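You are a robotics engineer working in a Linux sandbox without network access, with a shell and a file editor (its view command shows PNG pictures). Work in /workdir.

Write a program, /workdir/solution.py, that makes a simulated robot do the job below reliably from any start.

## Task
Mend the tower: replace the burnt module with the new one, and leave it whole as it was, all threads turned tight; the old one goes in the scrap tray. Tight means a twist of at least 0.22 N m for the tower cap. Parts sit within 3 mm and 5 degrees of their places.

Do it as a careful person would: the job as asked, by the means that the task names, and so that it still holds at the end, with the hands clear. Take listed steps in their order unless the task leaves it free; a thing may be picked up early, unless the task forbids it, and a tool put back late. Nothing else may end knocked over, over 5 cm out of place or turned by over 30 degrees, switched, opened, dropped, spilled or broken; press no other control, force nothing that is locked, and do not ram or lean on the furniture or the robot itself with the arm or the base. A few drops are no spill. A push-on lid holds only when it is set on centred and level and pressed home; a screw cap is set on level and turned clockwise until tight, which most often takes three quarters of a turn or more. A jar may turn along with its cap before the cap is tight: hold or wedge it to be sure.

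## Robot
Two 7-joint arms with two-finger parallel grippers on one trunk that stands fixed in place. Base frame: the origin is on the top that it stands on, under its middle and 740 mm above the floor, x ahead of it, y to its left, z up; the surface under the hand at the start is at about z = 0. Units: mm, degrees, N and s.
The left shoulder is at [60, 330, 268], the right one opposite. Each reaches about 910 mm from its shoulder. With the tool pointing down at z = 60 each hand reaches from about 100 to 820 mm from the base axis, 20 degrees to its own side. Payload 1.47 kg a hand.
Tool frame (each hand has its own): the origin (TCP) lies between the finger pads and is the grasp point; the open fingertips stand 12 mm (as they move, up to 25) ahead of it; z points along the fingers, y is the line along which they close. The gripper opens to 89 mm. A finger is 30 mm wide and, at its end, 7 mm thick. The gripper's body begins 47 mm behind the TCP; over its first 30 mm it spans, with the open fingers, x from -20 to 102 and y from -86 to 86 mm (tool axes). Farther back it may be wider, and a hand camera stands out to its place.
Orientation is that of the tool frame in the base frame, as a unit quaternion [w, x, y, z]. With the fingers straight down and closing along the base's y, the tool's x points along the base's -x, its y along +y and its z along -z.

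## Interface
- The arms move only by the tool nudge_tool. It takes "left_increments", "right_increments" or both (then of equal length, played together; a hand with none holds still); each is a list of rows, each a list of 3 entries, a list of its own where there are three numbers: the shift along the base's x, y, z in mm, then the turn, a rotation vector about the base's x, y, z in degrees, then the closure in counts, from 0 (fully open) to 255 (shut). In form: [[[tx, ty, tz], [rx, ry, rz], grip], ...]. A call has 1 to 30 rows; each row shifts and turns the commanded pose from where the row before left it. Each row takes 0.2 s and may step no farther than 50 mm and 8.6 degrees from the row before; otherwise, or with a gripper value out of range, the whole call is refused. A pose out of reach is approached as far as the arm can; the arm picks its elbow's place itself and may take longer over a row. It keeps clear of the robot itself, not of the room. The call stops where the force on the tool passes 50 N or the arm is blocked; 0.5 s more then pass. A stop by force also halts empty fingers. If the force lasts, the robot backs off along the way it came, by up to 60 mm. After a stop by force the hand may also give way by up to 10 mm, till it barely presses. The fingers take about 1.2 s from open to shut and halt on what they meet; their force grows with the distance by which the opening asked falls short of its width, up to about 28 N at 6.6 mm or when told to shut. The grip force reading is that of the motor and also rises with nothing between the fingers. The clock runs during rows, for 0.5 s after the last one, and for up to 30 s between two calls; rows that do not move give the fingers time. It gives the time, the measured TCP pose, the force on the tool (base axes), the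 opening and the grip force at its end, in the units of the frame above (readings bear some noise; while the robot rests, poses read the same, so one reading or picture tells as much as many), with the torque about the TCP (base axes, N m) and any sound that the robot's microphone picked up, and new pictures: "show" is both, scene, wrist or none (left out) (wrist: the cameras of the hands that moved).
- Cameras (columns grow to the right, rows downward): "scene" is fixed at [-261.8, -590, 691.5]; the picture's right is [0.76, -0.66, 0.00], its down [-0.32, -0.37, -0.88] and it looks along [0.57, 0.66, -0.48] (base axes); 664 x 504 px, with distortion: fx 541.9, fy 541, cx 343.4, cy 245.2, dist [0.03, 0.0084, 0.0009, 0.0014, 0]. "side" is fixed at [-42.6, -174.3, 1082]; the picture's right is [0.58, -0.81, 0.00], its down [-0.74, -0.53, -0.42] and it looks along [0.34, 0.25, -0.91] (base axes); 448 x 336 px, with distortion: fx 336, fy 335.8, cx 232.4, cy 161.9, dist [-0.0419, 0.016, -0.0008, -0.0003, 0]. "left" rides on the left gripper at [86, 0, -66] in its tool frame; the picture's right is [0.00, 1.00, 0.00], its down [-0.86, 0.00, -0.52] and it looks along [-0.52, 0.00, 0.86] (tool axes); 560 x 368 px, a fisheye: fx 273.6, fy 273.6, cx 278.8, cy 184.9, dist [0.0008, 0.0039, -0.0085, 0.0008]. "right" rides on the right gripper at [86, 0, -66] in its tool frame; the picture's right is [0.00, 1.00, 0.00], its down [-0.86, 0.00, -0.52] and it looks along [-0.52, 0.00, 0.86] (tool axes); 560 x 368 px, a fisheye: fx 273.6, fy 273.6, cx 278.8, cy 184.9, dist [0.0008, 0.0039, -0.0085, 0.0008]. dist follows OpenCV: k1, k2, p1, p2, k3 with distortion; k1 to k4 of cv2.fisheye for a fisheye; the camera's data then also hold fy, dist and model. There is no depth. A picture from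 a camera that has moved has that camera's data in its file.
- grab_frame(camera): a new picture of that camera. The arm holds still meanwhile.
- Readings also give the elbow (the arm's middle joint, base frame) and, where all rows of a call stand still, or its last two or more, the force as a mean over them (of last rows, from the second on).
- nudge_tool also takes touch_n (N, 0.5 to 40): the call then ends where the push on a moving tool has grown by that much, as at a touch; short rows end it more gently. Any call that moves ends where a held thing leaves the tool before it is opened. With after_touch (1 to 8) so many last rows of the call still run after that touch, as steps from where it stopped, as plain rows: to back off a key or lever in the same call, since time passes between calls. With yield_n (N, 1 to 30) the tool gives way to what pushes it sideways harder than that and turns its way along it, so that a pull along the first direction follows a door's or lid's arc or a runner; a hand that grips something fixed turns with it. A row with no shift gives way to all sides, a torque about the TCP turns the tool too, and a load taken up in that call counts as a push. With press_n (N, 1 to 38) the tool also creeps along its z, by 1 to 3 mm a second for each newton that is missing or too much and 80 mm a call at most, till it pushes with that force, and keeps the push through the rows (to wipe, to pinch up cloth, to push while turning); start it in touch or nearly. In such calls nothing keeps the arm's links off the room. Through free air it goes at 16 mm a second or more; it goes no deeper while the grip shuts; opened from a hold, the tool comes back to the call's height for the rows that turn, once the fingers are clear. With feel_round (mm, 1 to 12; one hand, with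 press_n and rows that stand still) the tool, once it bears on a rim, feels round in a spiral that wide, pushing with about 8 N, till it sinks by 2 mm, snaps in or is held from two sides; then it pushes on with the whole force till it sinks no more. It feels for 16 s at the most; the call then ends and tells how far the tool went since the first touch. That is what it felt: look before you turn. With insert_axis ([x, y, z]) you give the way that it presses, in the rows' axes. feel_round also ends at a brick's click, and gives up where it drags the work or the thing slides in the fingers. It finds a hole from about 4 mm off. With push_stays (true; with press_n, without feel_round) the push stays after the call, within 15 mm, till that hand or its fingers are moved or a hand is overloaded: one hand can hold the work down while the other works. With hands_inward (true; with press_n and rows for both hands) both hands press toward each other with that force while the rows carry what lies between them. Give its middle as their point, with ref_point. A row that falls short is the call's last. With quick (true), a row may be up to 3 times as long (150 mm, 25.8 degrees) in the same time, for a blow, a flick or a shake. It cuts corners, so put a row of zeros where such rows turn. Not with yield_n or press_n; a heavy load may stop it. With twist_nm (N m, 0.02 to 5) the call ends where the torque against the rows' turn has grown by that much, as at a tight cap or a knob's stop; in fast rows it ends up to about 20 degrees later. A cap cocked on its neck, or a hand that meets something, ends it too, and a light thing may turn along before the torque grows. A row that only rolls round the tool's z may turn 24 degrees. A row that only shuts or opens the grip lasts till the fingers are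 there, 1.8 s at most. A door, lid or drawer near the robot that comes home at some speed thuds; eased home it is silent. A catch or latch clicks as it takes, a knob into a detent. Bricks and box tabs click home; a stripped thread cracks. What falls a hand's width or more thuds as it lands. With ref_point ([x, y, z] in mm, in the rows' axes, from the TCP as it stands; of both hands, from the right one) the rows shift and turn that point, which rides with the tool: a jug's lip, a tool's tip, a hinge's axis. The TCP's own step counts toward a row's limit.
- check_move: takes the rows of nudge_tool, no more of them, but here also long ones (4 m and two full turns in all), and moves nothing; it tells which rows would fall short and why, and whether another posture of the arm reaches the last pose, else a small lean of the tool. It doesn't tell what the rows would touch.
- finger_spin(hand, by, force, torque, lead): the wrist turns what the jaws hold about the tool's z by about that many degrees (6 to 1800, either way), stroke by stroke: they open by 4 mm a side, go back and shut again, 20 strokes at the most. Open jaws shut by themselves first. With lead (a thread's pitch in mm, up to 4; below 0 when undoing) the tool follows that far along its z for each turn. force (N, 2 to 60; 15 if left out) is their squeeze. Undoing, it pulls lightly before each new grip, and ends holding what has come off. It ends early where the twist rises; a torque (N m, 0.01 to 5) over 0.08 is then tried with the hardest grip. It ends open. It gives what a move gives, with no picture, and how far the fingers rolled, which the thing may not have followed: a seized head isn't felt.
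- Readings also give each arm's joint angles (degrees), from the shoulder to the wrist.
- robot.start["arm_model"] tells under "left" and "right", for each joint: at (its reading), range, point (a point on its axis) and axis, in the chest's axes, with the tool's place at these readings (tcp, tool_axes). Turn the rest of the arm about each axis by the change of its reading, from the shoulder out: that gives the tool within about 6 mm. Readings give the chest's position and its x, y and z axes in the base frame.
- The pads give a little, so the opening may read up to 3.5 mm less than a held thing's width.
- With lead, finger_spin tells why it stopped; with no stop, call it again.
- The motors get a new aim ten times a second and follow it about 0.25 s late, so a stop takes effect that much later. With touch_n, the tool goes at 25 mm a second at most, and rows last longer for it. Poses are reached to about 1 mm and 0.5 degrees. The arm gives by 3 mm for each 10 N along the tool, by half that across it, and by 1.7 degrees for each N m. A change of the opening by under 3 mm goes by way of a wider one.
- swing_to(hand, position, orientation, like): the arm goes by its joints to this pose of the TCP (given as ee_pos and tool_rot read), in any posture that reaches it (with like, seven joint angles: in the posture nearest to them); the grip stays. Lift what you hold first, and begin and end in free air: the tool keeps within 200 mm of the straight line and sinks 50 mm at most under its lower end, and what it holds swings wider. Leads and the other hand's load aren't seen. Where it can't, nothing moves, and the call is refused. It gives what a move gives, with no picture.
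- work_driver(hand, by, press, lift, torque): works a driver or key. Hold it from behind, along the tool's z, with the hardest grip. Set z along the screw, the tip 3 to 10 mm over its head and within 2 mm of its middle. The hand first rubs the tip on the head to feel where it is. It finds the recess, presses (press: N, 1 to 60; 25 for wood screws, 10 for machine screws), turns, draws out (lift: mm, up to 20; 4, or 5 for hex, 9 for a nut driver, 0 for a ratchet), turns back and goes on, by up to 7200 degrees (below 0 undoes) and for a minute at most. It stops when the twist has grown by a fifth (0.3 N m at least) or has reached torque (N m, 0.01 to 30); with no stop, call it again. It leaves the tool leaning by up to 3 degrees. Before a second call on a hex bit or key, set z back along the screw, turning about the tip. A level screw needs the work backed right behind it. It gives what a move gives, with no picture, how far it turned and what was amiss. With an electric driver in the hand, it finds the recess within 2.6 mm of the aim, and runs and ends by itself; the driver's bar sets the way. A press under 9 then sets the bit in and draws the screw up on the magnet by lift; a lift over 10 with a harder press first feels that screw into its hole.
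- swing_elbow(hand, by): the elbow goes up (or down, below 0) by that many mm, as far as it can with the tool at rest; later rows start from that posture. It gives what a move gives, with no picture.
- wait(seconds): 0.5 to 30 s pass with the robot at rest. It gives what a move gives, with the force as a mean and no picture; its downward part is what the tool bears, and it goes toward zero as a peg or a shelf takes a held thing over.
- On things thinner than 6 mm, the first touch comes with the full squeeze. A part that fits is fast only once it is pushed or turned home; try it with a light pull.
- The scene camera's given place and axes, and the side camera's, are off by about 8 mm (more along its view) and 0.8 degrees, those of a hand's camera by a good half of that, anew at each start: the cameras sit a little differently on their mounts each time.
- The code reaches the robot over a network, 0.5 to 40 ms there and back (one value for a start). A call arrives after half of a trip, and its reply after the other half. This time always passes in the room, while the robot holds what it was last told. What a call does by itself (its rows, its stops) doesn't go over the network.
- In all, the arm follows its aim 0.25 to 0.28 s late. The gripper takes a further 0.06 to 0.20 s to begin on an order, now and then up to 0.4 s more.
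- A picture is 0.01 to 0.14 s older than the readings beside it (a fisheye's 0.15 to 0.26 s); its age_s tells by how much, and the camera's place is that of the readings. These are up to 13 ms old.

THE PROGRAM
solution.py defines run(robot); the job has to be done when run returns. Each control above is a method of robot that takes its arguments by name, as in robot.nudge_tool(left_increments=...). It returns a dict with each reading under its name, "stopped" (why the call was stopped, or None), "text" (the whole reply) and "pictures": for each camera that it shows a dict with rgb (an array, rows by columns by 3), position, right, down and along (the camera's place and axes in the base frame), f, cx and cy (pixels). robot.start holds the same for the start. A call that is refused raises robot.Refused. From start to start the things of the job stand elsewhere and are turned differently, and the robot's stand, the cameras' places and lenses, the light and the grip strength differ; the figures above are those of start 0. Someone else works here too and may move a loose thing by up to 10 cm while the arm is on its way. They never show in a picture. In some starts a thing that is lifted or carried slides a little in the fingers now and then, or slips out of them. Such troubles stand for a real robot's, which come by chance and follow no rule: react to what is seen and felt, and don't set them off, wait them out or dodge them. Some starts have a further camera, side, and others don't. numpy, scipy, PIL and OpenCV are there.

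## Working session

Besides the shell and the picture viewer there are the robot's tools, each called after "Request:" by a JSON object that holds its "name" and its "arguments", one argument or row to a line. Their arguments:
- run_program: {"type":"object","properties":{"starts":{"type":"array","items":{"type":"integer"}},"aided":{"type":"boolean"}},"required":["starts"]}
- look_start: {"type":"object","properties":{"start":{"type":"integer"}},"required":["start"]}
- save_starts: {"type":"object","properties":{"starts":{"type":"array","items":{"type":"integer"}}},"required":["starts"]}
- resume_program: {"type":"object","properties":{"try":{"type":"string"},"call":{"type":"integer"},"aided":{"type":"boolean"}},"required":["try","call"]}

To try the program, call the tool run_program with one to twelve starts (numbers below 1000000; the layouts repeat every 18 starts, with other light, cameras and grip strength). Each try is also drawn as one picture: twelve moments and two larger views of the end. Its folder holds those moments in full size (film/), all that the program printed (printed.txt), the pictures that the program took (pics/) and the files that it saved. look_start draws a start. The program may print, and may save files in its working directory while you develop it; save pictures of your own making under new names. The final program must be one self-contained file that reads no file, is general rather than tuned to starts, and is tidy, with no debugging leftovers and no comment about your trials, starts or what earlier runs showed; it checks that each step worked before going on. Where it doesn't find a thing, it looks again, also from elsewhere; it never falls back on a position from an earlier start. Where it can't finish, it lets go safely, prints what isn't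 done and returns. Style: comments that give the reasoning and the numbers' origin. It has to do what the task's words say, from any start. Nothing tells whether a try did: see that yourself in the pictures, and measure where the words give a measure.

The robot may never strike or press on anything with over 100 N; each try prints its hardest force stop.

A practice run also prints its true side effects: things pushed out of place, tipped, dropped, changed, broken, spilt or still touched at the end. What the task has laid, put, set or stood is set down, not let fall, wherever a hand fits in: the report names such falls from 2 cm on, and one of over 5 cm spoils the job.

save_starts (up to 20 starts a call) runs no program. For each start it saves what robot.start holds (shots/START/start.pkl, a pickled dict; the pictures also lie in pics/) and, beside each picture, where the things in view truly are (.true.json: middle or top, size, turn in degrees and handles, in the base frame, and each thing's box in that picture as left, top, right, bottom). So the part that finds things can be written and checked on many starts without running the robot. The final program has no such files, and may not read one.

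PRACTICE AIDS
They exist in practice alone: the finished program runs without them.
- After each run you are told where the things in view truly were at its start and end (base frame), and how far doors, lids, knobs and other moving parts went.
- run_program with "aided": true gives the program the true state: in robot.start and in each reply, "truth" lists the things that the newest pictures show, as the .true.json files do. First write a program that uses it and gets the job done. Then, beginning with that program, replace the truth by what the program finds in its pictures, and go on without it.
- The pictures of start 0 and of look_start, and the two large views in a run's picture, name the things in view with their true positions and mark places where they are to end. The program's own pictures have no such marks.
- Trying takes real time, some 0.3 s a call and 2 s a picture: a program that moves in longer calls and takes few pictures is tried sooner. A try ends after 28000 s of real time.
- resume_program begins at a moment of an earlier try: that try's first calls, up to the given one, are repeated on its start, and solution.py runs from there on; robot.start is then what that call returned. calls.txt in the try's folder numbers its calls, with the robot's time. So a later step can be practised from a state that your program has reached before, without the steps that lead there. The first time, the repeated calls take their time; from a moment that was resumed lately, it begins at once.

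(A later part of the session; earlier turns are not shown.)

View /workdir/v/sc0.png

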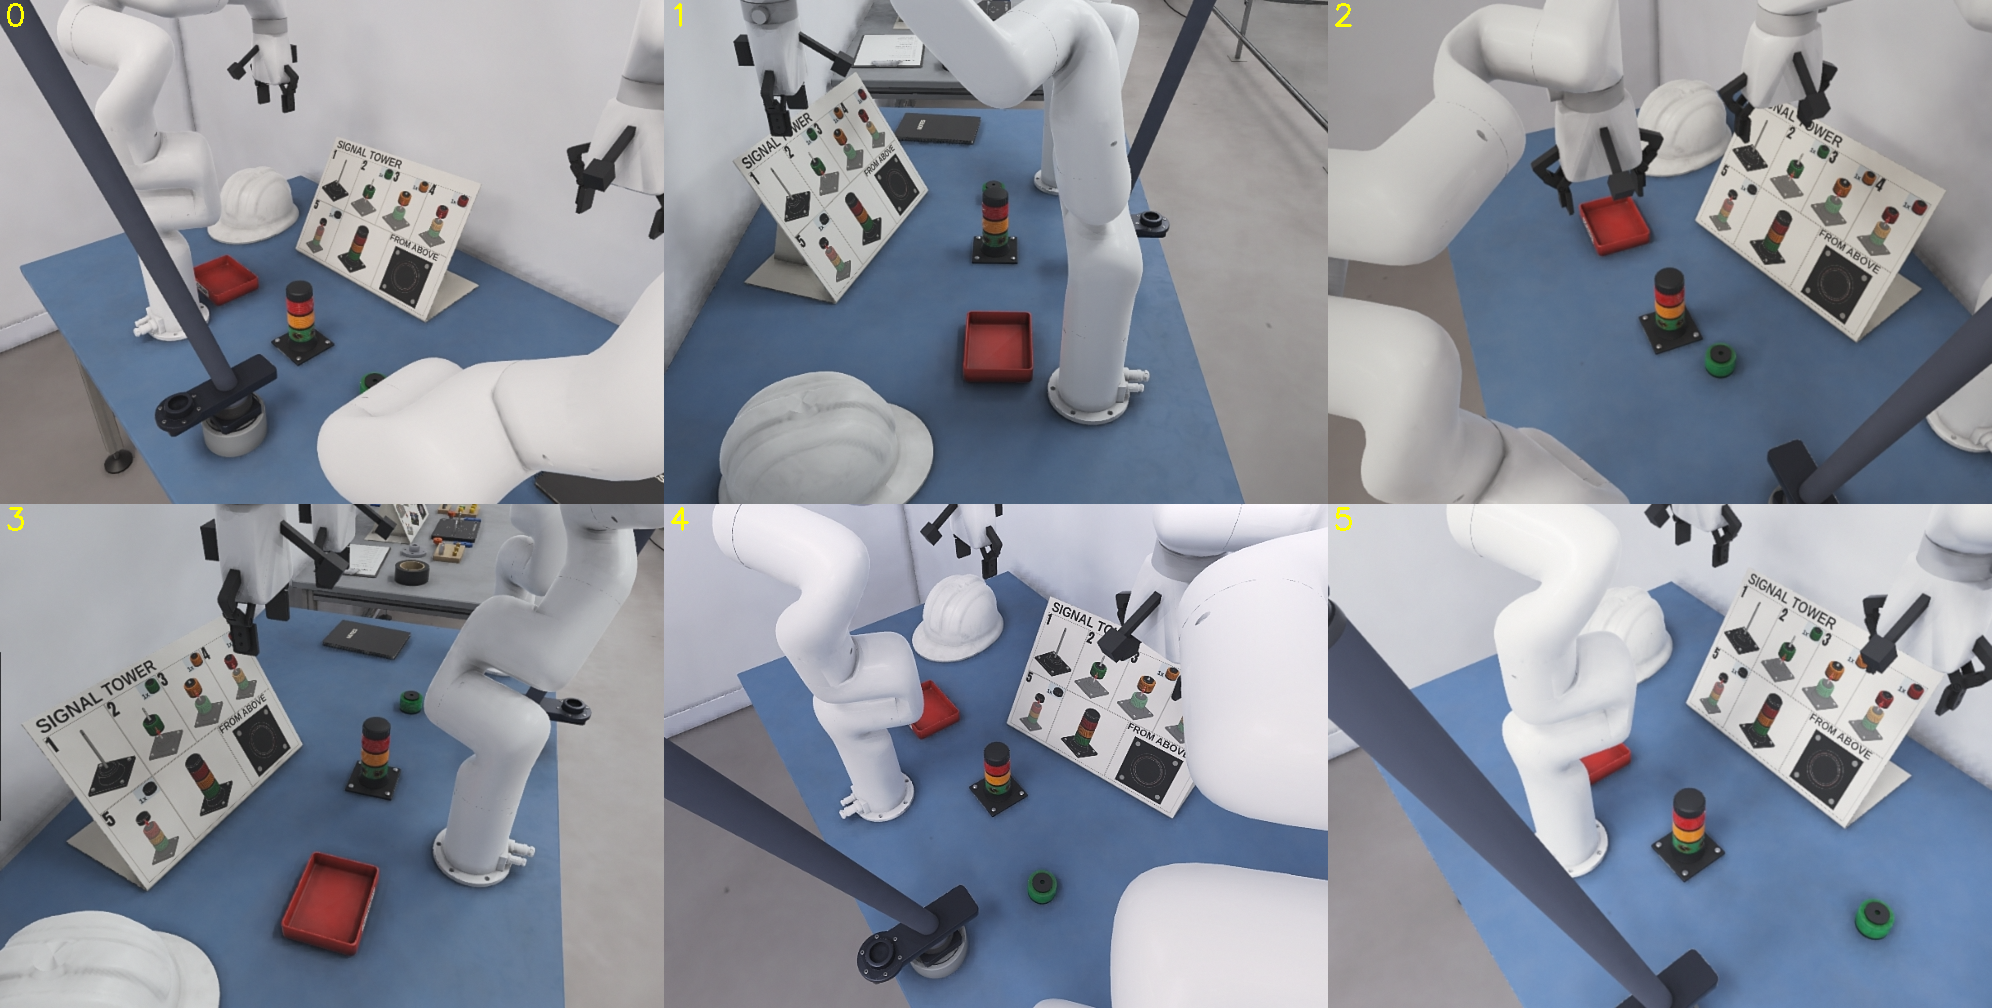

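View /workdir/v/sc1.png

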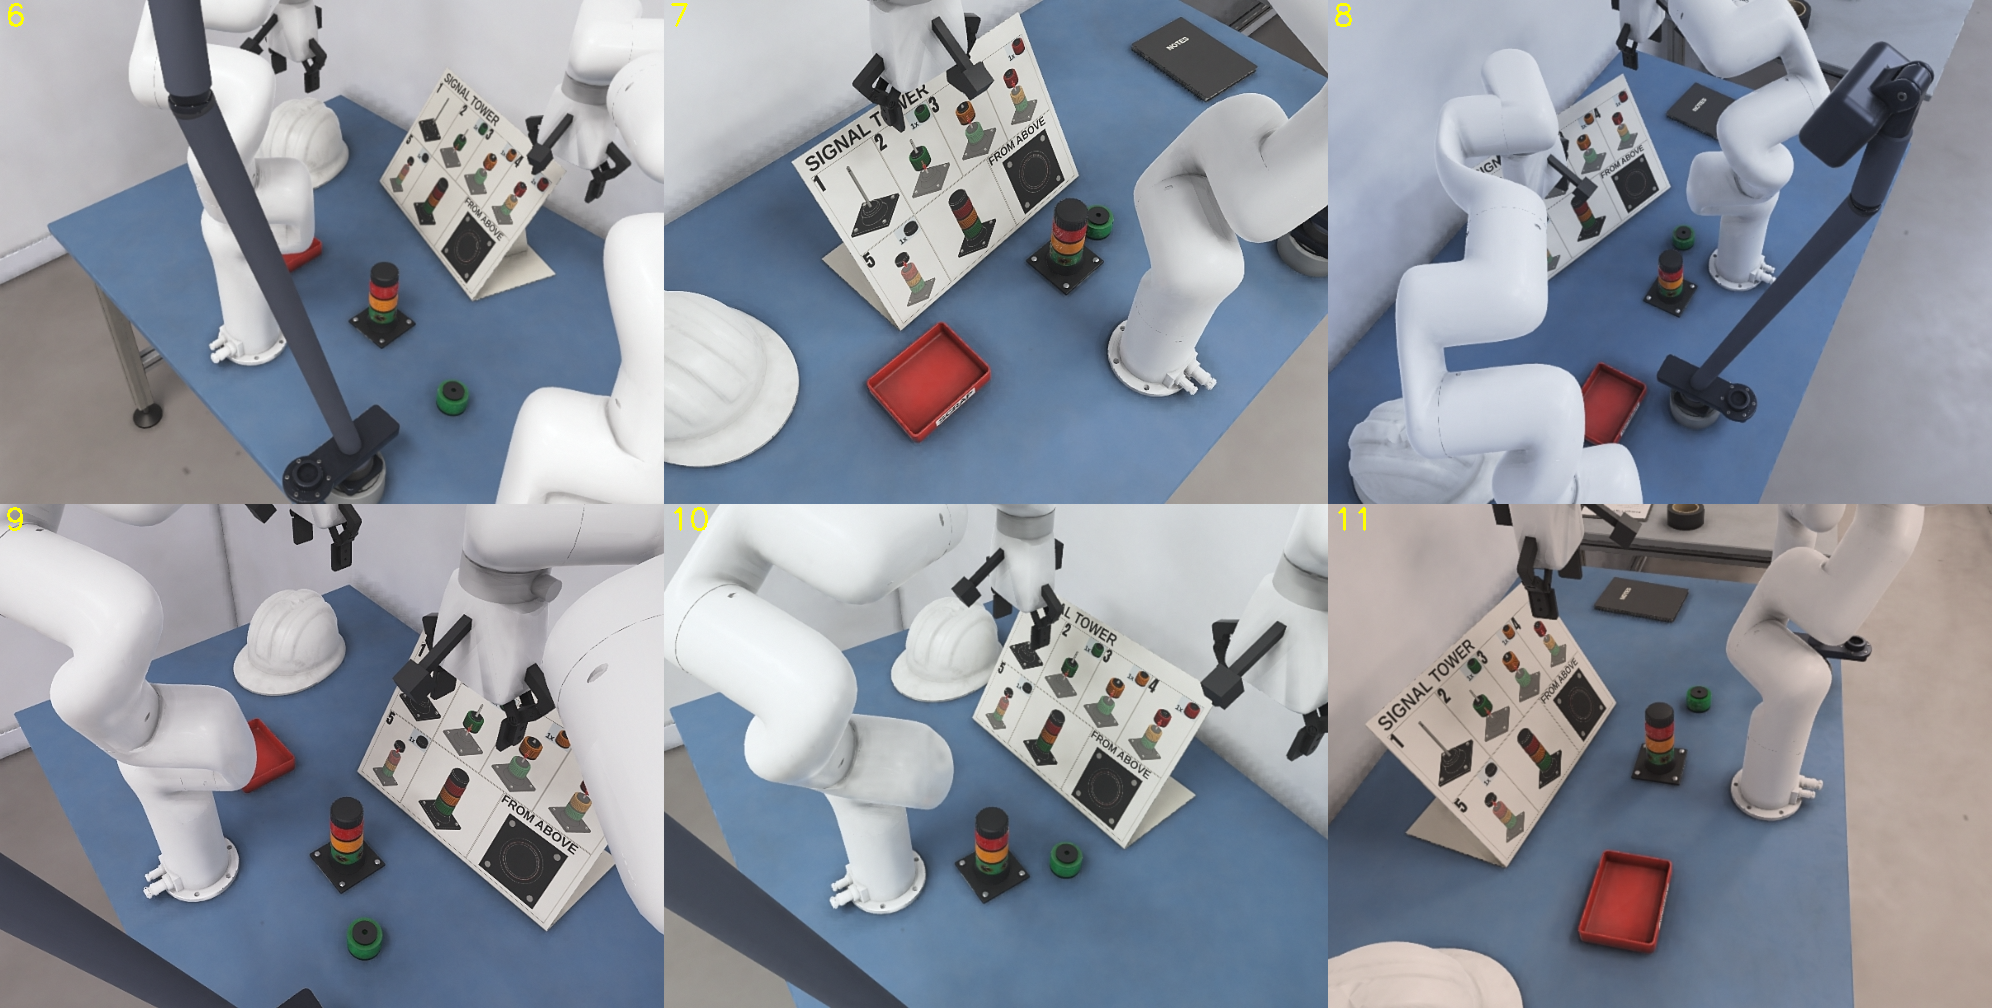

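View /workdir/v/sc2.png

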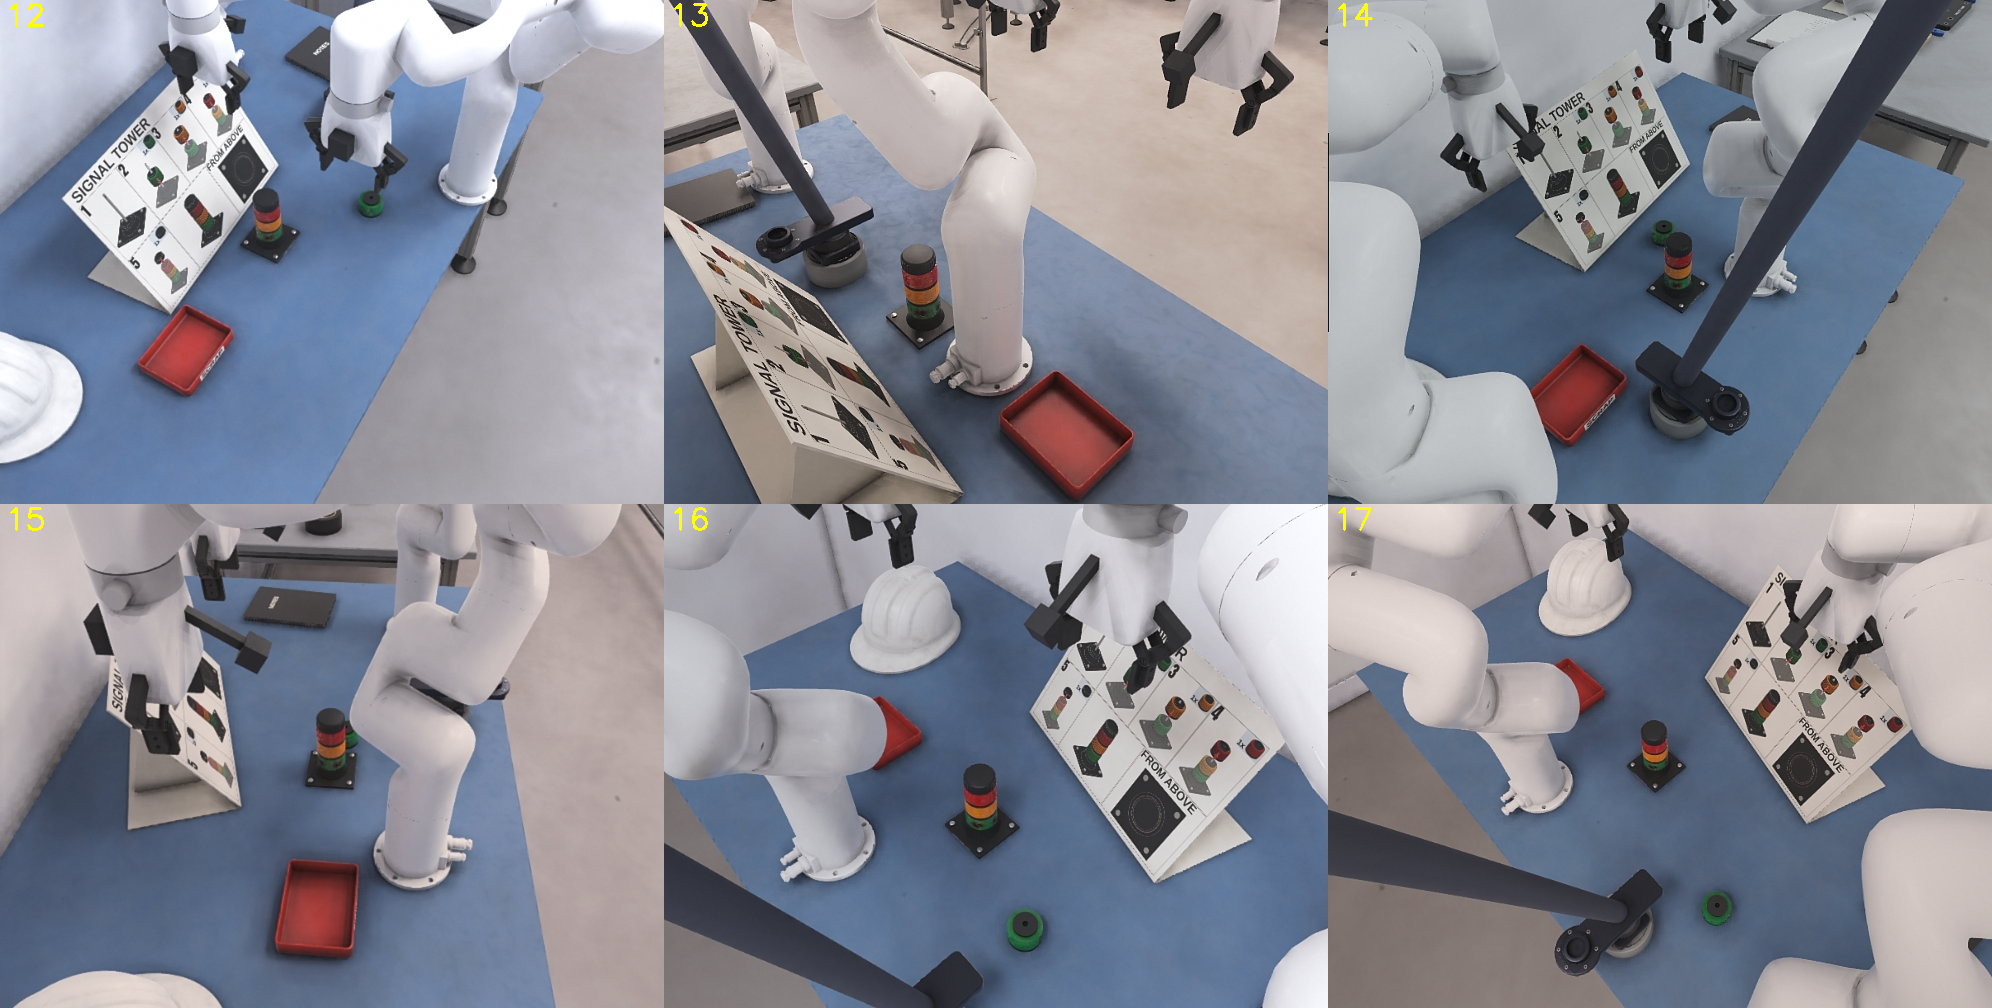

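```bash
cd /workdir; python3 -c "
import pickle,cv2,numpy as np
ims=[]
for s in range(18):
    d=pickle.load(open(f'shots/{s}/start.pkl','rb'))['pictures']
    im=cv2.resize(d['side']['rgb'][:,:,::-1],(448,336)).copy()
    print(s,d['side']['position'],d['side']['rgb'].shape,d['side']['f'],d['scene']['f'])
    cv2.putText(im,str(s),(5,25),0,1,(0,255,255),2)
    ims.append(im)
ims+= [ims[0]*0]*2
cv2.imwrite(f'v/side.png',np.vstack([np.hstack(ims[i*4:i*4+4]) for i in range(5)]))
"; cat shots/13/pics/000_scene.true.json; echo; cat shots/1/pics/000_scene.true.json
```

```text
0 [ -42.6 -174.3 1082. ] (336, 448, 3) 336.0 541.9
1 [ -68.9  -99.8 1006.5] (336, 448, 3) 334.0 687.5
2 [ 559.8   84.  1012.3] (336, 448, 3) 417.3 687.5
3 [ 294.3  110.3 1059. ] (336, 448, 3) 327.4 521.2
4 [ 403.2  133.5 1051.7] (336, 448, 3) 357.0 487.3
5 [ 549.   -65.8 1332.4] (336, 448, 3) 442.2 594.6
6 [ 320.2  148.8 1046.1] (336, 448, 3) 427.0 687.5
7 [ 220.7  195.  1011.3] (336, 448, 3) 442.2 637.7
8 [ 247.2   61.2 1042.6] (336, 448, 3) 422.6 643.9
9 [ 359.2  116.5 1394.3] (336, 448, 3) 442.2 599.3
10 [ 443.2  348.2 1395.3] (336, 448, 3) 442.2 605.9
11 [ 181.6   81.6 1057.3] (336, 448, 3) 413.1 558.3
12 [275.7 341.3 981.1] (336, 448, 3) 421.9 687.5
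13 [539.3 505.7 513.8] (336, 448, 3) 434.4 591.2
14 [-113.   111.2 1373.3] (336, 448, 3) 442.2 526.4
15 [ -28.4  -39.2 1017.8] (336, 448, 3) 442.2 568.7
16 [  79.3  300.2 1020. ] (336, 448, 3) 384.0 572.9
17 [ 370.1  208.3 1035.5] (336, 448, 3) 442.2 479.4
{"time_s": 0.0, "things": [{"name": "new module", "centre": [15.0, 105.0, 19.0], "size": [50.0, 50.0, 37.0], "yaw": -20.0, "tilt": 0, "foot_top_z": [0.0, 37.0]}, {"name": "orange module", "centre": [40.0, -200.0, 72.0], "size": [50.0, 50.0, 37.0], "yaw": 90.0, "tilt": 0, "foot_top_z": [54.0, 91.0], "box": [240, 278, 275, 307]}, {"name": "red module", "centre": [40.0, -200.0, 104.0], "size": [50.0, 50.0, 37.0], "yaw": 90.0, "tilt": 0, "foot_top_z": [86.0, 123.0], "box": [237, 262, 273, 291]}, {"name": "tower cap", "centre": [40.0, -200.0, 128.0], "size": [50.0, 50.0, 21.0], "yaw": 90.0, "tilt": 0, "foot_top_z": [118.0, 139.0], "box": [236, 244, 272, 276]}, {"name": "burnt module", "centre": [40.0, -200.0, 41.0], "size": [50.0, 50.0, 37.0], "yaw": 90.0, "tilt": 0, "foot_top_z": [22.0, 59.0], "box": [242, 294, 277, 322]}, {"name": "scrap", "top": [50.0, -490.0, 4.0], "size": [134.0, 104.0], "yaw": 90.0}]}
{"time_s": 0.0, "things": [{"name": "new module", "centre": [217.0, -253.0, 19.0], "size": [50.0, 50.0, 37.0], "yaw": -165.0, "tilt": 0, "foot_top_z": [0.0, 37.0], "box": [318, 180, 341, 193]}, {"name": "orange module", "centre": [210.0, -50.0, 72.0], "size": [50.0, 50.0, 37.0], "yaw": -90.0, "tilt": 0, "foot_top_z": [54.0, 91.0], "box": [318, 216, 344, 236]}, {"name": "red module", "centre": [210.0, -50.0, 104.0], "size": [50.0, 50.0, 37.0], "yaw": -90.0, "tilt": 0, "foot_top_z": [86.0, 123.0], "box": [318, 202, 344, 222]}, {"name": "tower cap", "centre": [210.0, -50.0, 128.0], "size": [50.0, 50.0, 21.0], "yaw": -90.0,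 "tilt": 0, "foot_top_z": [118.0, 139.0], "box": [318, 187, 344, 207]}, {"name": "burnt module", "centre": [210.0, -50.0, 41.0], "size": [50.0, 50.0, 37.0], "yaw": -90.0, "tilt": 0, "foot_top_z": [22.0, 59.0], "box": [318, 230, 344, 249]}, {"name": "scrap", "top": [200.0, 240.0, 4.0], "size": [134.0, 104.0], "yaw": -90.0}, {"name": "tower leaflet", "centre": [521.0, -108.0, 133.0], "size": [420.0, 193.0, 265.0], "yaw": -108.0, "tilt": 0, "foot_top_z": [0.0, 265.0], "box": [68, 72, 264, 304]}]}
```

View /workdir/v/side.png

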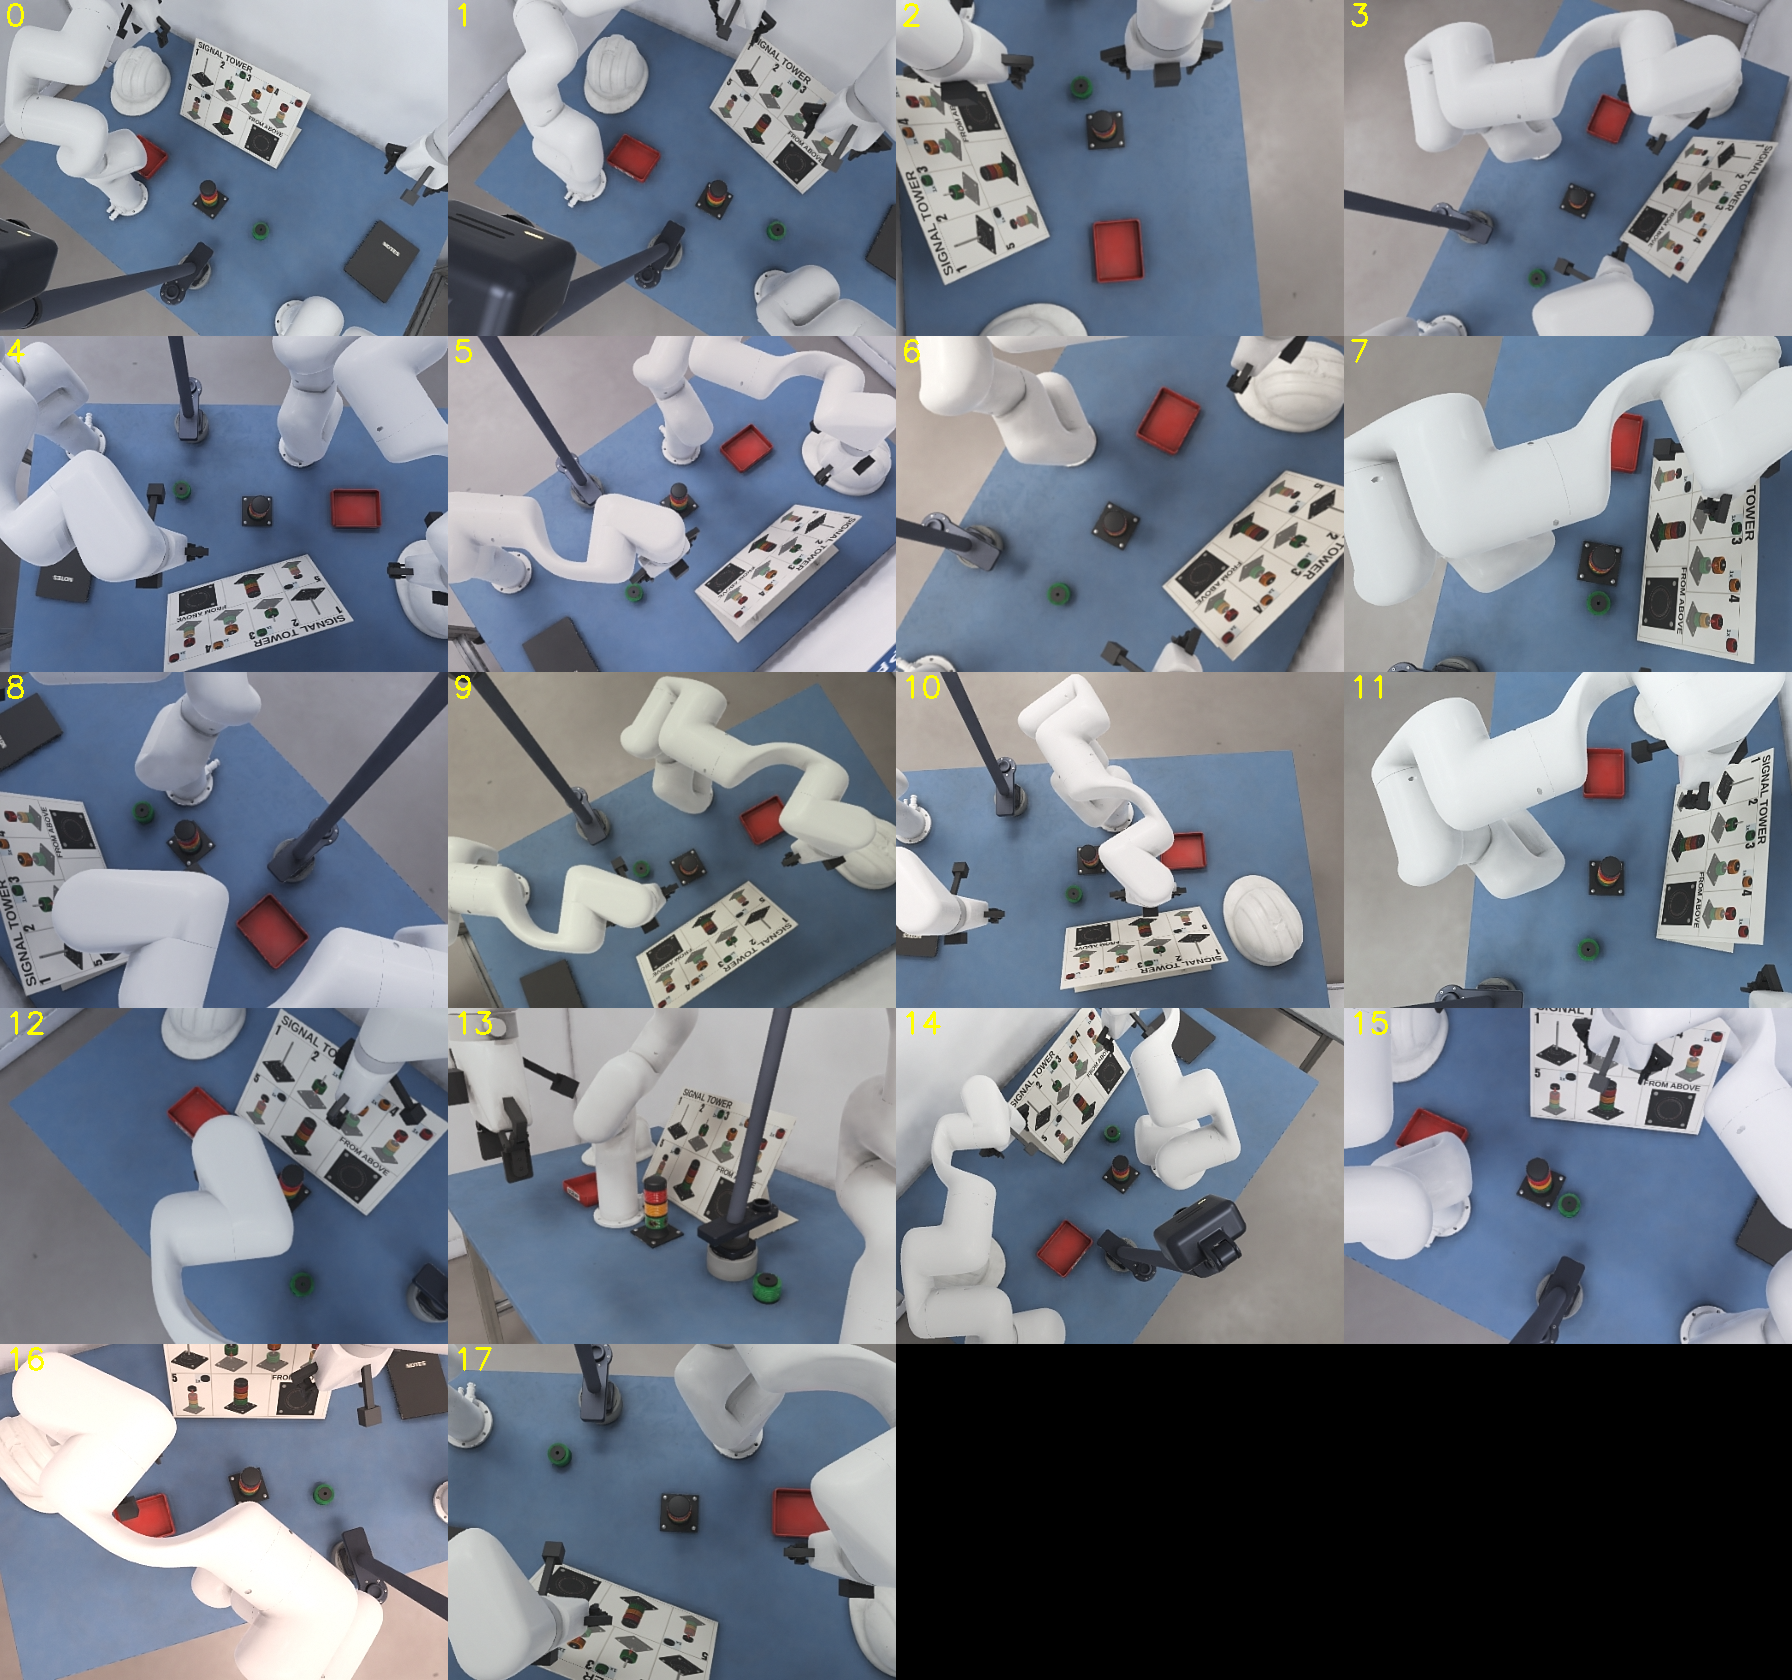

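Request:
{"name": "look_start", "arguments": {
  "start": 13
}}

```text
time_s: 0.0
left_ee_pos: [390.2, -33.8, 319.3]
left_tool_rot: [0.001, 0.0, 1.0, -0.001]
left_ft_force: [1.0, -0.8, 0.4]
left_wrist_torque: [0.04, 0.01, 0.0]
left_opening: 88.6
left_grip_force: 0.0
left_joint angles: [36.4, 2.3, 11.7, 99.4, -0.5, 78.3, -131.9]
left_elbow: [102.9, 284.0, 559.6]
right_ee_pos: [356.2, -423.0, 337.9]
right_tool_rot: [0.001, 0.0, 1.0, 0.0]
right_ft_force: [-0.4, 0.0, -0.2]
right_wrist_torque: [0.01, -0.03, 0.02]
right_opening: 89.0
right_grip_force: 0.1
right_joint angles: [-53.5, -37.4, 25.1, 128.1, 15.0, 86.7, 146.1]
right_elbow: [-5.7, -205.2, 529.8]
chest position: [0.0, -0.0, 268.0]
chest axes: [[1.0, 0.0, 0.0], [0.0, 1.0, 0.0], [0.0, 0.0, 1.0]]
pictures: runs/002_start13/pics/000_scene.png, runs/002_start13/pics/000_right.png, runs/002_start13/pics/000_left.png, runs/002_start13/pics/000_side.png
```

Request:
{"name": "save_starts", "arguments": {
  "starts": [18,19,20,21,22,23,24,25,26,27,28,29,30,31,32,33,34,35]
}}

```text
shots/18: start.pkl, pics/000_scene.true.json, pics/000_right.true.json, pics/000_left.true.json, pics/000_side.true.json
shots/19: start.pkl, pics/000_scene.true.json, pics/000_right.true.json, pics/000_left.true.json, pics/000_side.true.json
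shots/20: start.pkl, pics/000_scene.true.json, pics/000_right.true.json, pics/000_left.true.json, pics/000_side.true.json
shots/21: start.pkl, pics/000_scene.true.json, pics/000_right.true.json, pics/000_left.true.json, pics/000_side.true.json
shots/22: start.pkl, pics/000_scene.true.json, pics/000_right.true.json, pics/000_left.true.json, pics/000_side.true.json
shots/23: start.pkl, pics/000_scene.true.json, pics/000_right.true.json, pics/000_left.true.json, pics/000_side.true.json
shots/24: start.pkl, pics/000_scene.true.json, pics/000_right.true.json, pics/000_left.true.json, pics/000_side.true.json
shots/25: start.pkl, pics/000_scene.true.json, pics/000_right.true.json, pics/000_left.true.json, pics/000_side.true.json
shots/26: start.pkl, pics/000_scene.true.json, pics/000_right.true.json, pics/000_left.true.json, pics/000_side.true.json
shots/27: start.pkl, pics/000_scene.true.json, pics/000_right.true.json, pics/000_left.true.json, pics/000_side.true.json
shots/28: start.pkl, pics/000_scene.true.json, pics/000_right.true.json, pics/000_left.true.json, pics/000_side.true.json
shots/29: start.pkl, pics/000_scene.true.json, pics/000_right.true.json, pics/000_left.true.json, pics/000_side.true.json
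shots/30: start.pkl, pics/000_scene.true.json, pics/000_right.true.json, pics/000_left.true.json, pics/000_side.true.json
shots/31: start.pkl, pics/000_scene.true.json, pics/000_right.true.json, pics/000_left.true.json, pics/000_side.true.json
shots/32: start.pkl, pics/000_scene.true.json, pics/000_right.true.json, pics/000_left.true.json, pics/000_side.true.json
shots/33: start.pkl, pics/000_scene.true.json, pics/000_right.true.json, pics/000_left.true.json, pics/000_side.true.json
shots/34: start.pkl, pics/000_scene.true.json, pics/000_right.true.json, pics/000_left.true.json, pics/000_side.true.json
shots/35: start.pkl, pics/000_scene.true.json, pics/000_right.true.json, pics/000_left.true.json, pics/000_side.true.json
```

```bash
cd /workdir; cat > dump.py <<'E'
import pickle,json,glob,sys
for s in map(int,sys.argv[1:]):
    d=pickle.load(open(f'shots/{s}/start.pkl','rb')); P=d['pictures']
    T={}
    for f in glob.glob(f'shots/{s}/pics/*.true.json'):
        for t in json.load(open(f))['things']: T[t['name']]=t
    g=lambda n:([int(x) for x in (T[n].get('centre') or T[n]['top'])]+[int(T[n]['yaw'])]) if n in T else None
    print(s,s%18,'side' in P,'burnt',g('burnt module'),'new',g('new module'),'tray',g('scrap'),'leaf',g('tower leaflet'),P['scene']['position'],P['left']['f'],P['right']['f'])
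E
python3 dump.py $(seq 0 35) | sort -k2,2n -k1,1n
```

```text
0 0 True burnt [210, 100, 41, -90] new [221, -93, 19, 39] tray [200, 390, 4, -90] leaf [525, 201, 133, -87] [-261.8 -590.   691.5] 273.6 273.6
18 0 True burnt [210, 100, 41, -90] new [221, -93, 19, 39] tray [200, 390, 4, -90] leaf None [-188.3 -366.9  926.2] 273.6 273.6
1 1 True burnt [210, -50, 41, -90] new [217, -253, 19, -165] tray [200, 240, 4, -90] leaf [521, -108, 133, -108] [ 203.4 1071.5  799.6] 273.6 273.6
19 1 True burnt [210, -50, 41, -90] new [217, -253, 19, -165] tray [200, 240, 4, -90] leaf [521, -108, 133, -108] [-181.7 -294.6  886.2] 273.6 273.6
2 2 True burnt [400, 40, 41, 180] new [293, -9, 19, 12] tray [690, 50, 4, 180] leaf [478, -272, 133, -161] [-337.3  317.1  968.9] 273.6 273.6
20 2 True burnt [400, 40, 41, 180] new [293, -9, 19, 12] tray [690, 50, 4, 180] leaf [478, -272, 133, -161] [1010.   870.8  799.9] 273.6 273.6
3 3 True burnt [260, 200, 41, -90] new [240, -63, 19, 133] tray [250, 490, 4, -90] leaf [572, 321, 133, -104] [101.5 920.8 687.8] 273.6 273.6
21 3 True burnt [260, 200, 41, -90] new [240, -63, 19, 133] tray [250, 490, 4, -90] leaf [572, 321, 133, -104] [ 57.1 685.5 907.7] 273.6 273.6
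4 4 True burnt [260, 200, 41, -90] new [201, -23, 19, 163] tray [250, 490, 4, -90] leaf [537, 174, 133, -73] [ -58.8 -294.3  836.1] 273.6 273.6
22 4 True burnt [260, 200, 41, -90] new [201, -23, 19, 163] tray [250, 490, 4, -90] leaf [537, 174, 133, -73] [ 260.5 -484.9  689.7] 273.6 273.6
5 5 True burnt [210, 200, 41, -90] new [343, -76, 19, -83] tray [200, 490, 4, -90] leaf [541, 278, 133, -89] [-159.2 -228.8  838.9] 273.6 273.6
23 5 True burnt [210, 200, 41, -90] new [343, -76, 19, -83] tray [200, 490, 4, -90] leaf [541, 278, 133, -89] [-34.6 896.7 697. ] 273.6 273.6
6 6 True burnt [260, 200, 41, -90] new [221, -5, 19, -153] tray [250, 490, 4, -90] leaf [587, 293, 133, -109] [-369.6 -407.9  964.1] 273.6 273.6
24 6 True burnt [260, 200, 41, -90] new [221, -5, 19, -153] tray [250, 490, 4, -90] leaf None [  52.3 1290.5  782.8] 273.6 273.6
7 7 True burnt [260, 300, 41, -90] new [270, 212, 19, 62] tray [250, 590, 4, -90] leaf [452, 365, 133, -87] [-88.1 758.5 859.5] 273.6 273.6
25 7 True burnt [260, 300, 41, -90] new [270, 212, 19, 62] tray [250, 590, 4, -90] leaf [452, 365, 133, -87] [-388.9  974.8 1018.4] 273.6 273.6
8 8 True burnt [160, -200, 41, -90] new [199, -339, 19, -172] tray [150, 90, 4, -90] leaf [455, -297, 133, -107] [-183.6  455.1 1202.9] 273.6 273.6
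26 8 True burnt [160, -200, 41, -90] new [199, -339, 19, -172] tray [150, 90, 4, -90] leaf [455, -297, 133, -107] [383.3 544.9 640.7] 273.6 273.6
9 9 True burnt [260, 200, 41, -90] new [195, 69, 19, 109] tray [250, 490, 4, -90] leaf [502, 143, 133, -85] [ -61.5 -253.8  839.9] 273.6 273.6
27 9 True burnt [260, 200, 41, -90] new [195, 69, 19, 109] tray [250, 490, 4, -90] leaf [502, 143, 133, -85] [-212.9 -404.3 1127.2] 273.6 273.6
10 10 True burnt [210, 250, 41, -90] new [316, 192, 19, 140] tray [200, 540, 4, -90] leaf [493, 382, 133, -84] [ -98.4 -219.   830.2] 273.6 273.6
28 10 True burnt [210, 250, 41, -90] new [316, 193, 19, 140] tray [200, 540, 4, -90] leaf [493, 382, 133, -84] [-135.9 -216.3  696.4] 273.6 273.6
11 11 True burnt [260, 300, 41, -90] new [215, 120, 19, 175] tray [250, 590, 4, -90] leaf [513, 343, 133, -100] [114.9 995.7 778.9] 273.6 273.6
29 11 True burnt [260, 300, 41, -90] new [215, 120, 19, 175] tray [250, 590, 4, -90] leaf [513, 343, 133, -100] [-134.7 -110.4  866. ] 273.6 273.6
12 12 True burnt [400, 40, 41, 180] new [227, 180, 19, 147] tray [690, 50, 4, 180] leaf [438, -135, 133, -176] [1064.1  557.  1137.2] 273.6 273.6
30 12 True burnt [400, 40, 41, 180] new [227, 180, 19, 147] tray [690, 50, 4, 180] leaf [438, -135, 133, -176] [ -9.  308.5 858.7] 273.6 273.6
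13 13 True burnt [40, -200, 41, 90] new [15, 105, 19, -20] tray [50, -490, 4, 90] leaf None [-307.2 -762.2  703.4] 273.6 273.6
31 13 True burnt [40, -200, 41, 90] new [15, 105, 19, -20] tray [50, -490, 4, 90] leaf None [637.5 711.9 845.7] 273.6 273.6
14 14 True burnt [160, -200, 41, -90] new [269, -293, 19, 88] tray [150, 90, 4, -90] leaf [451, -314, 133, -84] [-237.8  327.5  821.4] 273.6 273.6
32 14 True burnt [160, -200, 41, -90] new [269, -293, 19, 88] tray [150, 90, 4, -90] leaf [451, -314, 133, -84] [-202.2  258.4  886.3] 273.6 273.6
15 15 True burnt [210, 150, 41, -90] new [191, 68, 19, -92] tray [200, 440, 4, -90] leaf [518, 87, 133, -71] [127.1 866.1 786.6] 273.6 273.6
33 15 True burnt [210, 150, 41, -90] new [191, 68, 19, -92] tray [200, 440, 4, -90] leaf [518, 87, 133, -71] [ 479.8 -326.   850.5] 273.6 273.6
16 16 True burnt [260, 200, 41, -90] new [182, 16, 19, 148] tray [250, 490, 4, -90] leaf [539, 114, 133, -107] [ -84.1 -223.7  789.7] 273.6 273.6
34 16 True burnt [260, 200, 41, -90] new [182, 16, 19, 148] tray [250, 490, 4, -90] leaf [539, 114, 133, -107] [179.3 983.9 610.1] 273.6 273.6
17 17 True burnt [260, 200, 41, -90] new [134, -91, 19, 84] tray [250, 490, 4, -90] leaf [537, 71, 133, -108] [ -75.1 -210.2  882.1] 273.6 273.6
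35 17 True burnt [260, 200, 41, -90] new [134, -91, 19, 84] tray [250, 490, 4, -90] leaf [537, 71, 133, -108] [-320.1 -248.8 1183.1] 273.6 273.6
```

```bash
cd /workdir; mkdir -p dev; cat > dev/base.py <<'E'
import numpy as np, cv2, pickle, time
from scipy.spatial.transform import Rotation as Rot
Z=np.array([0,0,1.])
def Rq(q): return Rot.from_quat([q[1],q[2],q[3],q[0]]).as_matrix()
def qR(R):
    q=Rot.from_matrix(R).as_quat(); return [float(q[3]),float(q[0]),float(q[1]),float(q[2])]
def ori(head,lean=0):
    """head: azimuth the camera looks toward; lean: fingers tip toward that azimuth"""
    return Rot.from_euler('z',head,degrees=True).as_matrix()@Rot.from_euler('y',180-lean,degrees=True).as_matrix()
class B:
    def __init__(s,robot):
        s.r=robot; s.last=robot.start
        s.p={h:np.array(s.last[h+'_ee_pos'],float) for h in('left','right')}
        s.R={h:Rq(s.last[h+'_tool_rot']) for h in('left','right')}
        s.g={h:(0 if s.last[h+'_opening']>80 else 255) for h in('left','right')}
        s.n=0
    def pos(s,h): return np.array(s.last[h+'_ee_pos'],float)
    def rot(s,h): return Rq(s.last[h+'_tool_rot'])
    def sync(s,h): s.p[h]=s.pos(h); s.R[h]=s.rot(h)
    def rows(s,h,p,R,g,step=35,astep=7):
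        d=p-s.p[h]; rv=Rot.from_matrix(R@s.R[h].T).as_rotvec(degrees=True)
        n=max(1,int(np.ceil(max(np.linalg.norm(d)/step,np.linalg.norm(rv)/astep))))
        return [[(d/n).tolist(),(rv/n).tolist(),int(g)] for i in range(n)]
    def move(s,h,p=None,R=None,g=None,step=35,astep=7,still=0,v=False,**kw):
        p=s.p[h] if p is None else np.array(p,float); R=s.R[h] if R is None else R
        if g is not None: s.g[h]=g
        rows=s.rows(h,p,R,s.g[h],step,astep)+[[[0,0,0],[0,0,0],int(s.g[h])]]*still
        for i in range(0,len(rows),30):
            s.last=s.r.nudge_tool(**{h+'_increments':rows[i:i+30]},**kw)
            if s.last['stopped']: break
        s.p[h]=p; s.R[h]=R
        L=s.last
        e=s.pos(h)-p; ea=Rot.from_matrix(s.rot(h)@R.T).as_rotvec(degrees=True)
        print(h,'t',L['time_s'],'to',p.round(1),'err',e.round(1),ea.round(2),'F',L[h+'_ft_force'],'T',L[h+'_wrist_torque'],'open',L[h+'_opening'],L[h+'_grip_force'],'q',L[h+'_joint angles'],L['stopped'])
        extra=[l for l in L['text'].split('\n') if not l.startswith(('left_','right_','chest','time_s','pictures'))]
        if extra: print('    ',extra)
        if v: print(L['text'])
        if L['stopped'] or np.linalg.norm(e)>5: s.sync(h)
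        return L
    def pic(s,cam,name):
        r=s.r.grab_frame(camera=cam); P=r['pictures'][cam]
        P=dict(P); P['reading']={k:v for k,v in s.last.items() if k not in('pictures','text','arm_model')}; P['truth']=r.get('truth')
        pickle.dump(P,open(f'{name}.pkl','wb')); cv2.imwrite(f'{name}.png',P['rgb'][:,:,::-1])
        return r
E
cat > dev/e1.py <<'E'
def run(robot):
    b=B(robot); h='right'
    print(robot.start.keys())
    b.move(h,[380,180,330],ori(15,20)); r=b.pic(h,'a1'); print(r.keys(), r['text'])
    b.move('left',[300,600,380])
    b.move(h,[440,340,260],ori(-14,30)); b.pic(h,'a2')
    b.move(h,[500,420,240],ori(-14,30)); b.pic(h,'a3')
    b.move(h,[400,300,280],ori(0,10))
    b.move(h,[240,-63,200],ori(60,0)); b.pic(h,'a4')
    b.move(h,[240,-63,60],ori(60,0)); b.pic(h,'a5')
    b.move(h,[230,150,200],ori(60,35)); b.pic(h,'a6')
    b.move(h,[220,130,100],ori(60,35)); b.pic(h,'a7')
    b.move(h,[220,130,200],ori(60,35))
    b.move(h,[260,200,200],ori(60,0)); b.pic(h,'a8')
    b.move(h,[260,200,142],ori(60,0)); b.pic(h,'a9')
    b.move(h,g=255,v=True); b.pic(h,'a10'); b.pic('scene','s10')
    r=robot.finger_spin(hand=h,by=-1080,force=30,torque=1.0,lead=-2); print(r['text']); b.last=r; b.sync(h)
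    print({k:v for k,v in r.items() if k not in('text',)})
    b.pic(h,'a11')
E
cat dev/base.py dev/e1.py > solution.py
```

```text
(no output)
```

Request:
{"name": "run_program", "arguments": {
  "starts": [3],
  "aided": true
}}

```text
start 3: the program ran to its end; ended at 85 s after 26 calls; force stops 0; side effects: none; picture: runs/004_start3/film.png
truly, at the start (base frame, mm): new module middle [240.0, -63.0, 19.0], turned 133.0 degrees; orange module middle [260.0, 200.0, 72.0], turned -90.0 degrees; red module middle [260.0, 200.0, 104.0], turned -90.0 degrees; tower cap middle [260.0, 200.0, 128.0], turned -90.0 degrees; burnt module middle [260.0, 200.0, 41.0], turned -90.0 degrees; scrap top [250.0, 490.0, 4.0], turned -90.0 degrees; tower leaflet middle [572.0, 321.0, 133.0], turned -104.0 degrees; scrap tray middle [250.0, 490.0, 15.0], turned -90.0 degrees
truly, at the end (base frame, mm): new module middle [240.0, -63.0, 19.0], turned 133.0 degrees; orange module middle [260.0, 200.0, 73.0], turned -90.0 degrees; red module middle [260.0, 200.0, 105.0], turned -90.0 degrees; tower cap middle [260.0, 200.0, 130.0], turned -110.0 degrees; burnt module middle [260.0, 200.0, 41.0], turned -90.0 degrees; scrap top [250.0, 490.0, 4.0], turned -90.0 degrees; scrap tray middle [250.0, 490.0, 15.0], turned -90.0 degrees; tower leaflet middle [572.0, 321.0, 133.0], turned -104.0 degrees; hard hat middle [480.0, 720.0, 70.0], turned -70.0 degrees
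t_ft_force: [-0.4, -0.1, -0.4]
right_mean force: [0.05, 0.08, 0.15]
right_wrist_torque: [0.03, -0.03, 0.02]
right_opening: 74.1
right_grip_force: 0.1
right_joint angles: [44.6, 25.5, 28.9, 100.2, -14.5, 58.0, -141.4]
right_elbow: [158.4, -193.1, 513.6]
chest position: [0.2, 0.2, 268.1]
chest axes: [[1.0, 0.0, 0.0], [0.0, 1.0, 0.0], [0.0, 0.0, 1.0]]
fingers rolled: -700.0
strokes: 5
{'stopped': None, 'time_s': 84.6, 'left_ee_pos': [298.5, 600.4, 381.5], 'left_tool_rot': [0.0, 0.0, 1.0, 0.0], 'left_ft_force': [0.7, -0.6, 0.6], 'left_mean force': [-0.21, -0.24, 0.11], 'left_wrist_torque': [0.0, 0.0, -0.02], 'left_opening': 88.6, 'left_grip_force': 0.1, 'left_joint angles': [-62.5, -22.2, 10.6, 113.2, 4.0, 88.7, 127.3], 'left_elbow': [38.6, 270.4, 558.6], 'right_ee_pos': [260.3, 200.3, 147.7], 'right_tool_rot': [0.001, -0.344, 0.939, -0.001], 'right_ft_force': [-0.4, -0.1, -0.4], 'right_mean force': [0.05, 0.08, 0.15], 'right_wrist_torque': [0.03, -0.03, 0.02], 'right_opening': 74.1, 'right_grip_force': 0.1, 'right_joint angles': [44.6, 25.5, 28.9, 100.2, -14.5, 58.0, -141.4], 'right_elbow': [158.4, -193.1, 513.6], 'chest position': [0.2, 0.2, 268.1], 'chest axes': [[1.0, 0.0, 0.0], [0.0, 1.0, 0.0], [0.0, 0.0, 1.0]], 'fingers rolled': -700.0, 'strokes': 5, 'truth': [{'name': 'new module', 'centre': [240.0, -63.0, 19.0], 'size': [50.0, 50.0, 37.0], 'yaw': 133.0, 'tilt': 0, 'foot_top_z': [0.0, 37.0]}, {'name': 'orange module', 'centre': [260.0, 200.0, 73.0], 'size': [50.0, 50.0, 37.0], 'yaw': -90.0, 'tilt': 0, 'foot_top_z': [54.0, 91.0]}, {'name': 'red module', 'centre': [260.0, 200.0, 105.0], 'size': [50.0, 50.0, 37.0], 'yaw': -90.0, 'tilt': 0, 'foot_top_z': [86.0, 123.0]}, {'name': 'tower cap', 'centre': [260.0, 200.0, 130.0], 'size': [50.0, 50.0, 21.0], 'yaw': -110.0, 'tilt':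 0, 'foot_top_z': [120.0, 141.0]}, {'name': 'burnt module', 'centre': [260.0, 200.0, 41.0], 'size': [50.0, 50.0, 37.0], 'yaw': -90.0, 'tilt': 0, 'foot_top_z': [22.0, 59.0]}, {'name': 'scrap', 'top': [250.0, 490.0, 4.0], 'size': [134.0, 104.0], 'yaw': -90.0}, {'name': 'scrap tray', 'centre': [250.0, 490.0, 15.0], 'size': [140.0, 110.0, 30.0], 'yaw': -90.0, 'tilt': 0, 'foot_top_z': [0.0, 30.0]}, {'name': 'tower leaflet', 'centre': [572.0, 321.0, 133.0], 'size': [420.0, 193.0, 265.0], 'yaw': -104.0, 'tilt': 0, 'foot_top_z': [0.0, 265.0]}, {'name': 'hard hat', 'centre': [480.0, 720.0, 70.0], 'size': [225.0, 286.0, 140.0], 'yaw': -70.0, 'tilt': 0, 'foot_top_z': [0.0, 141.0]}], 'pictures': {}}
```

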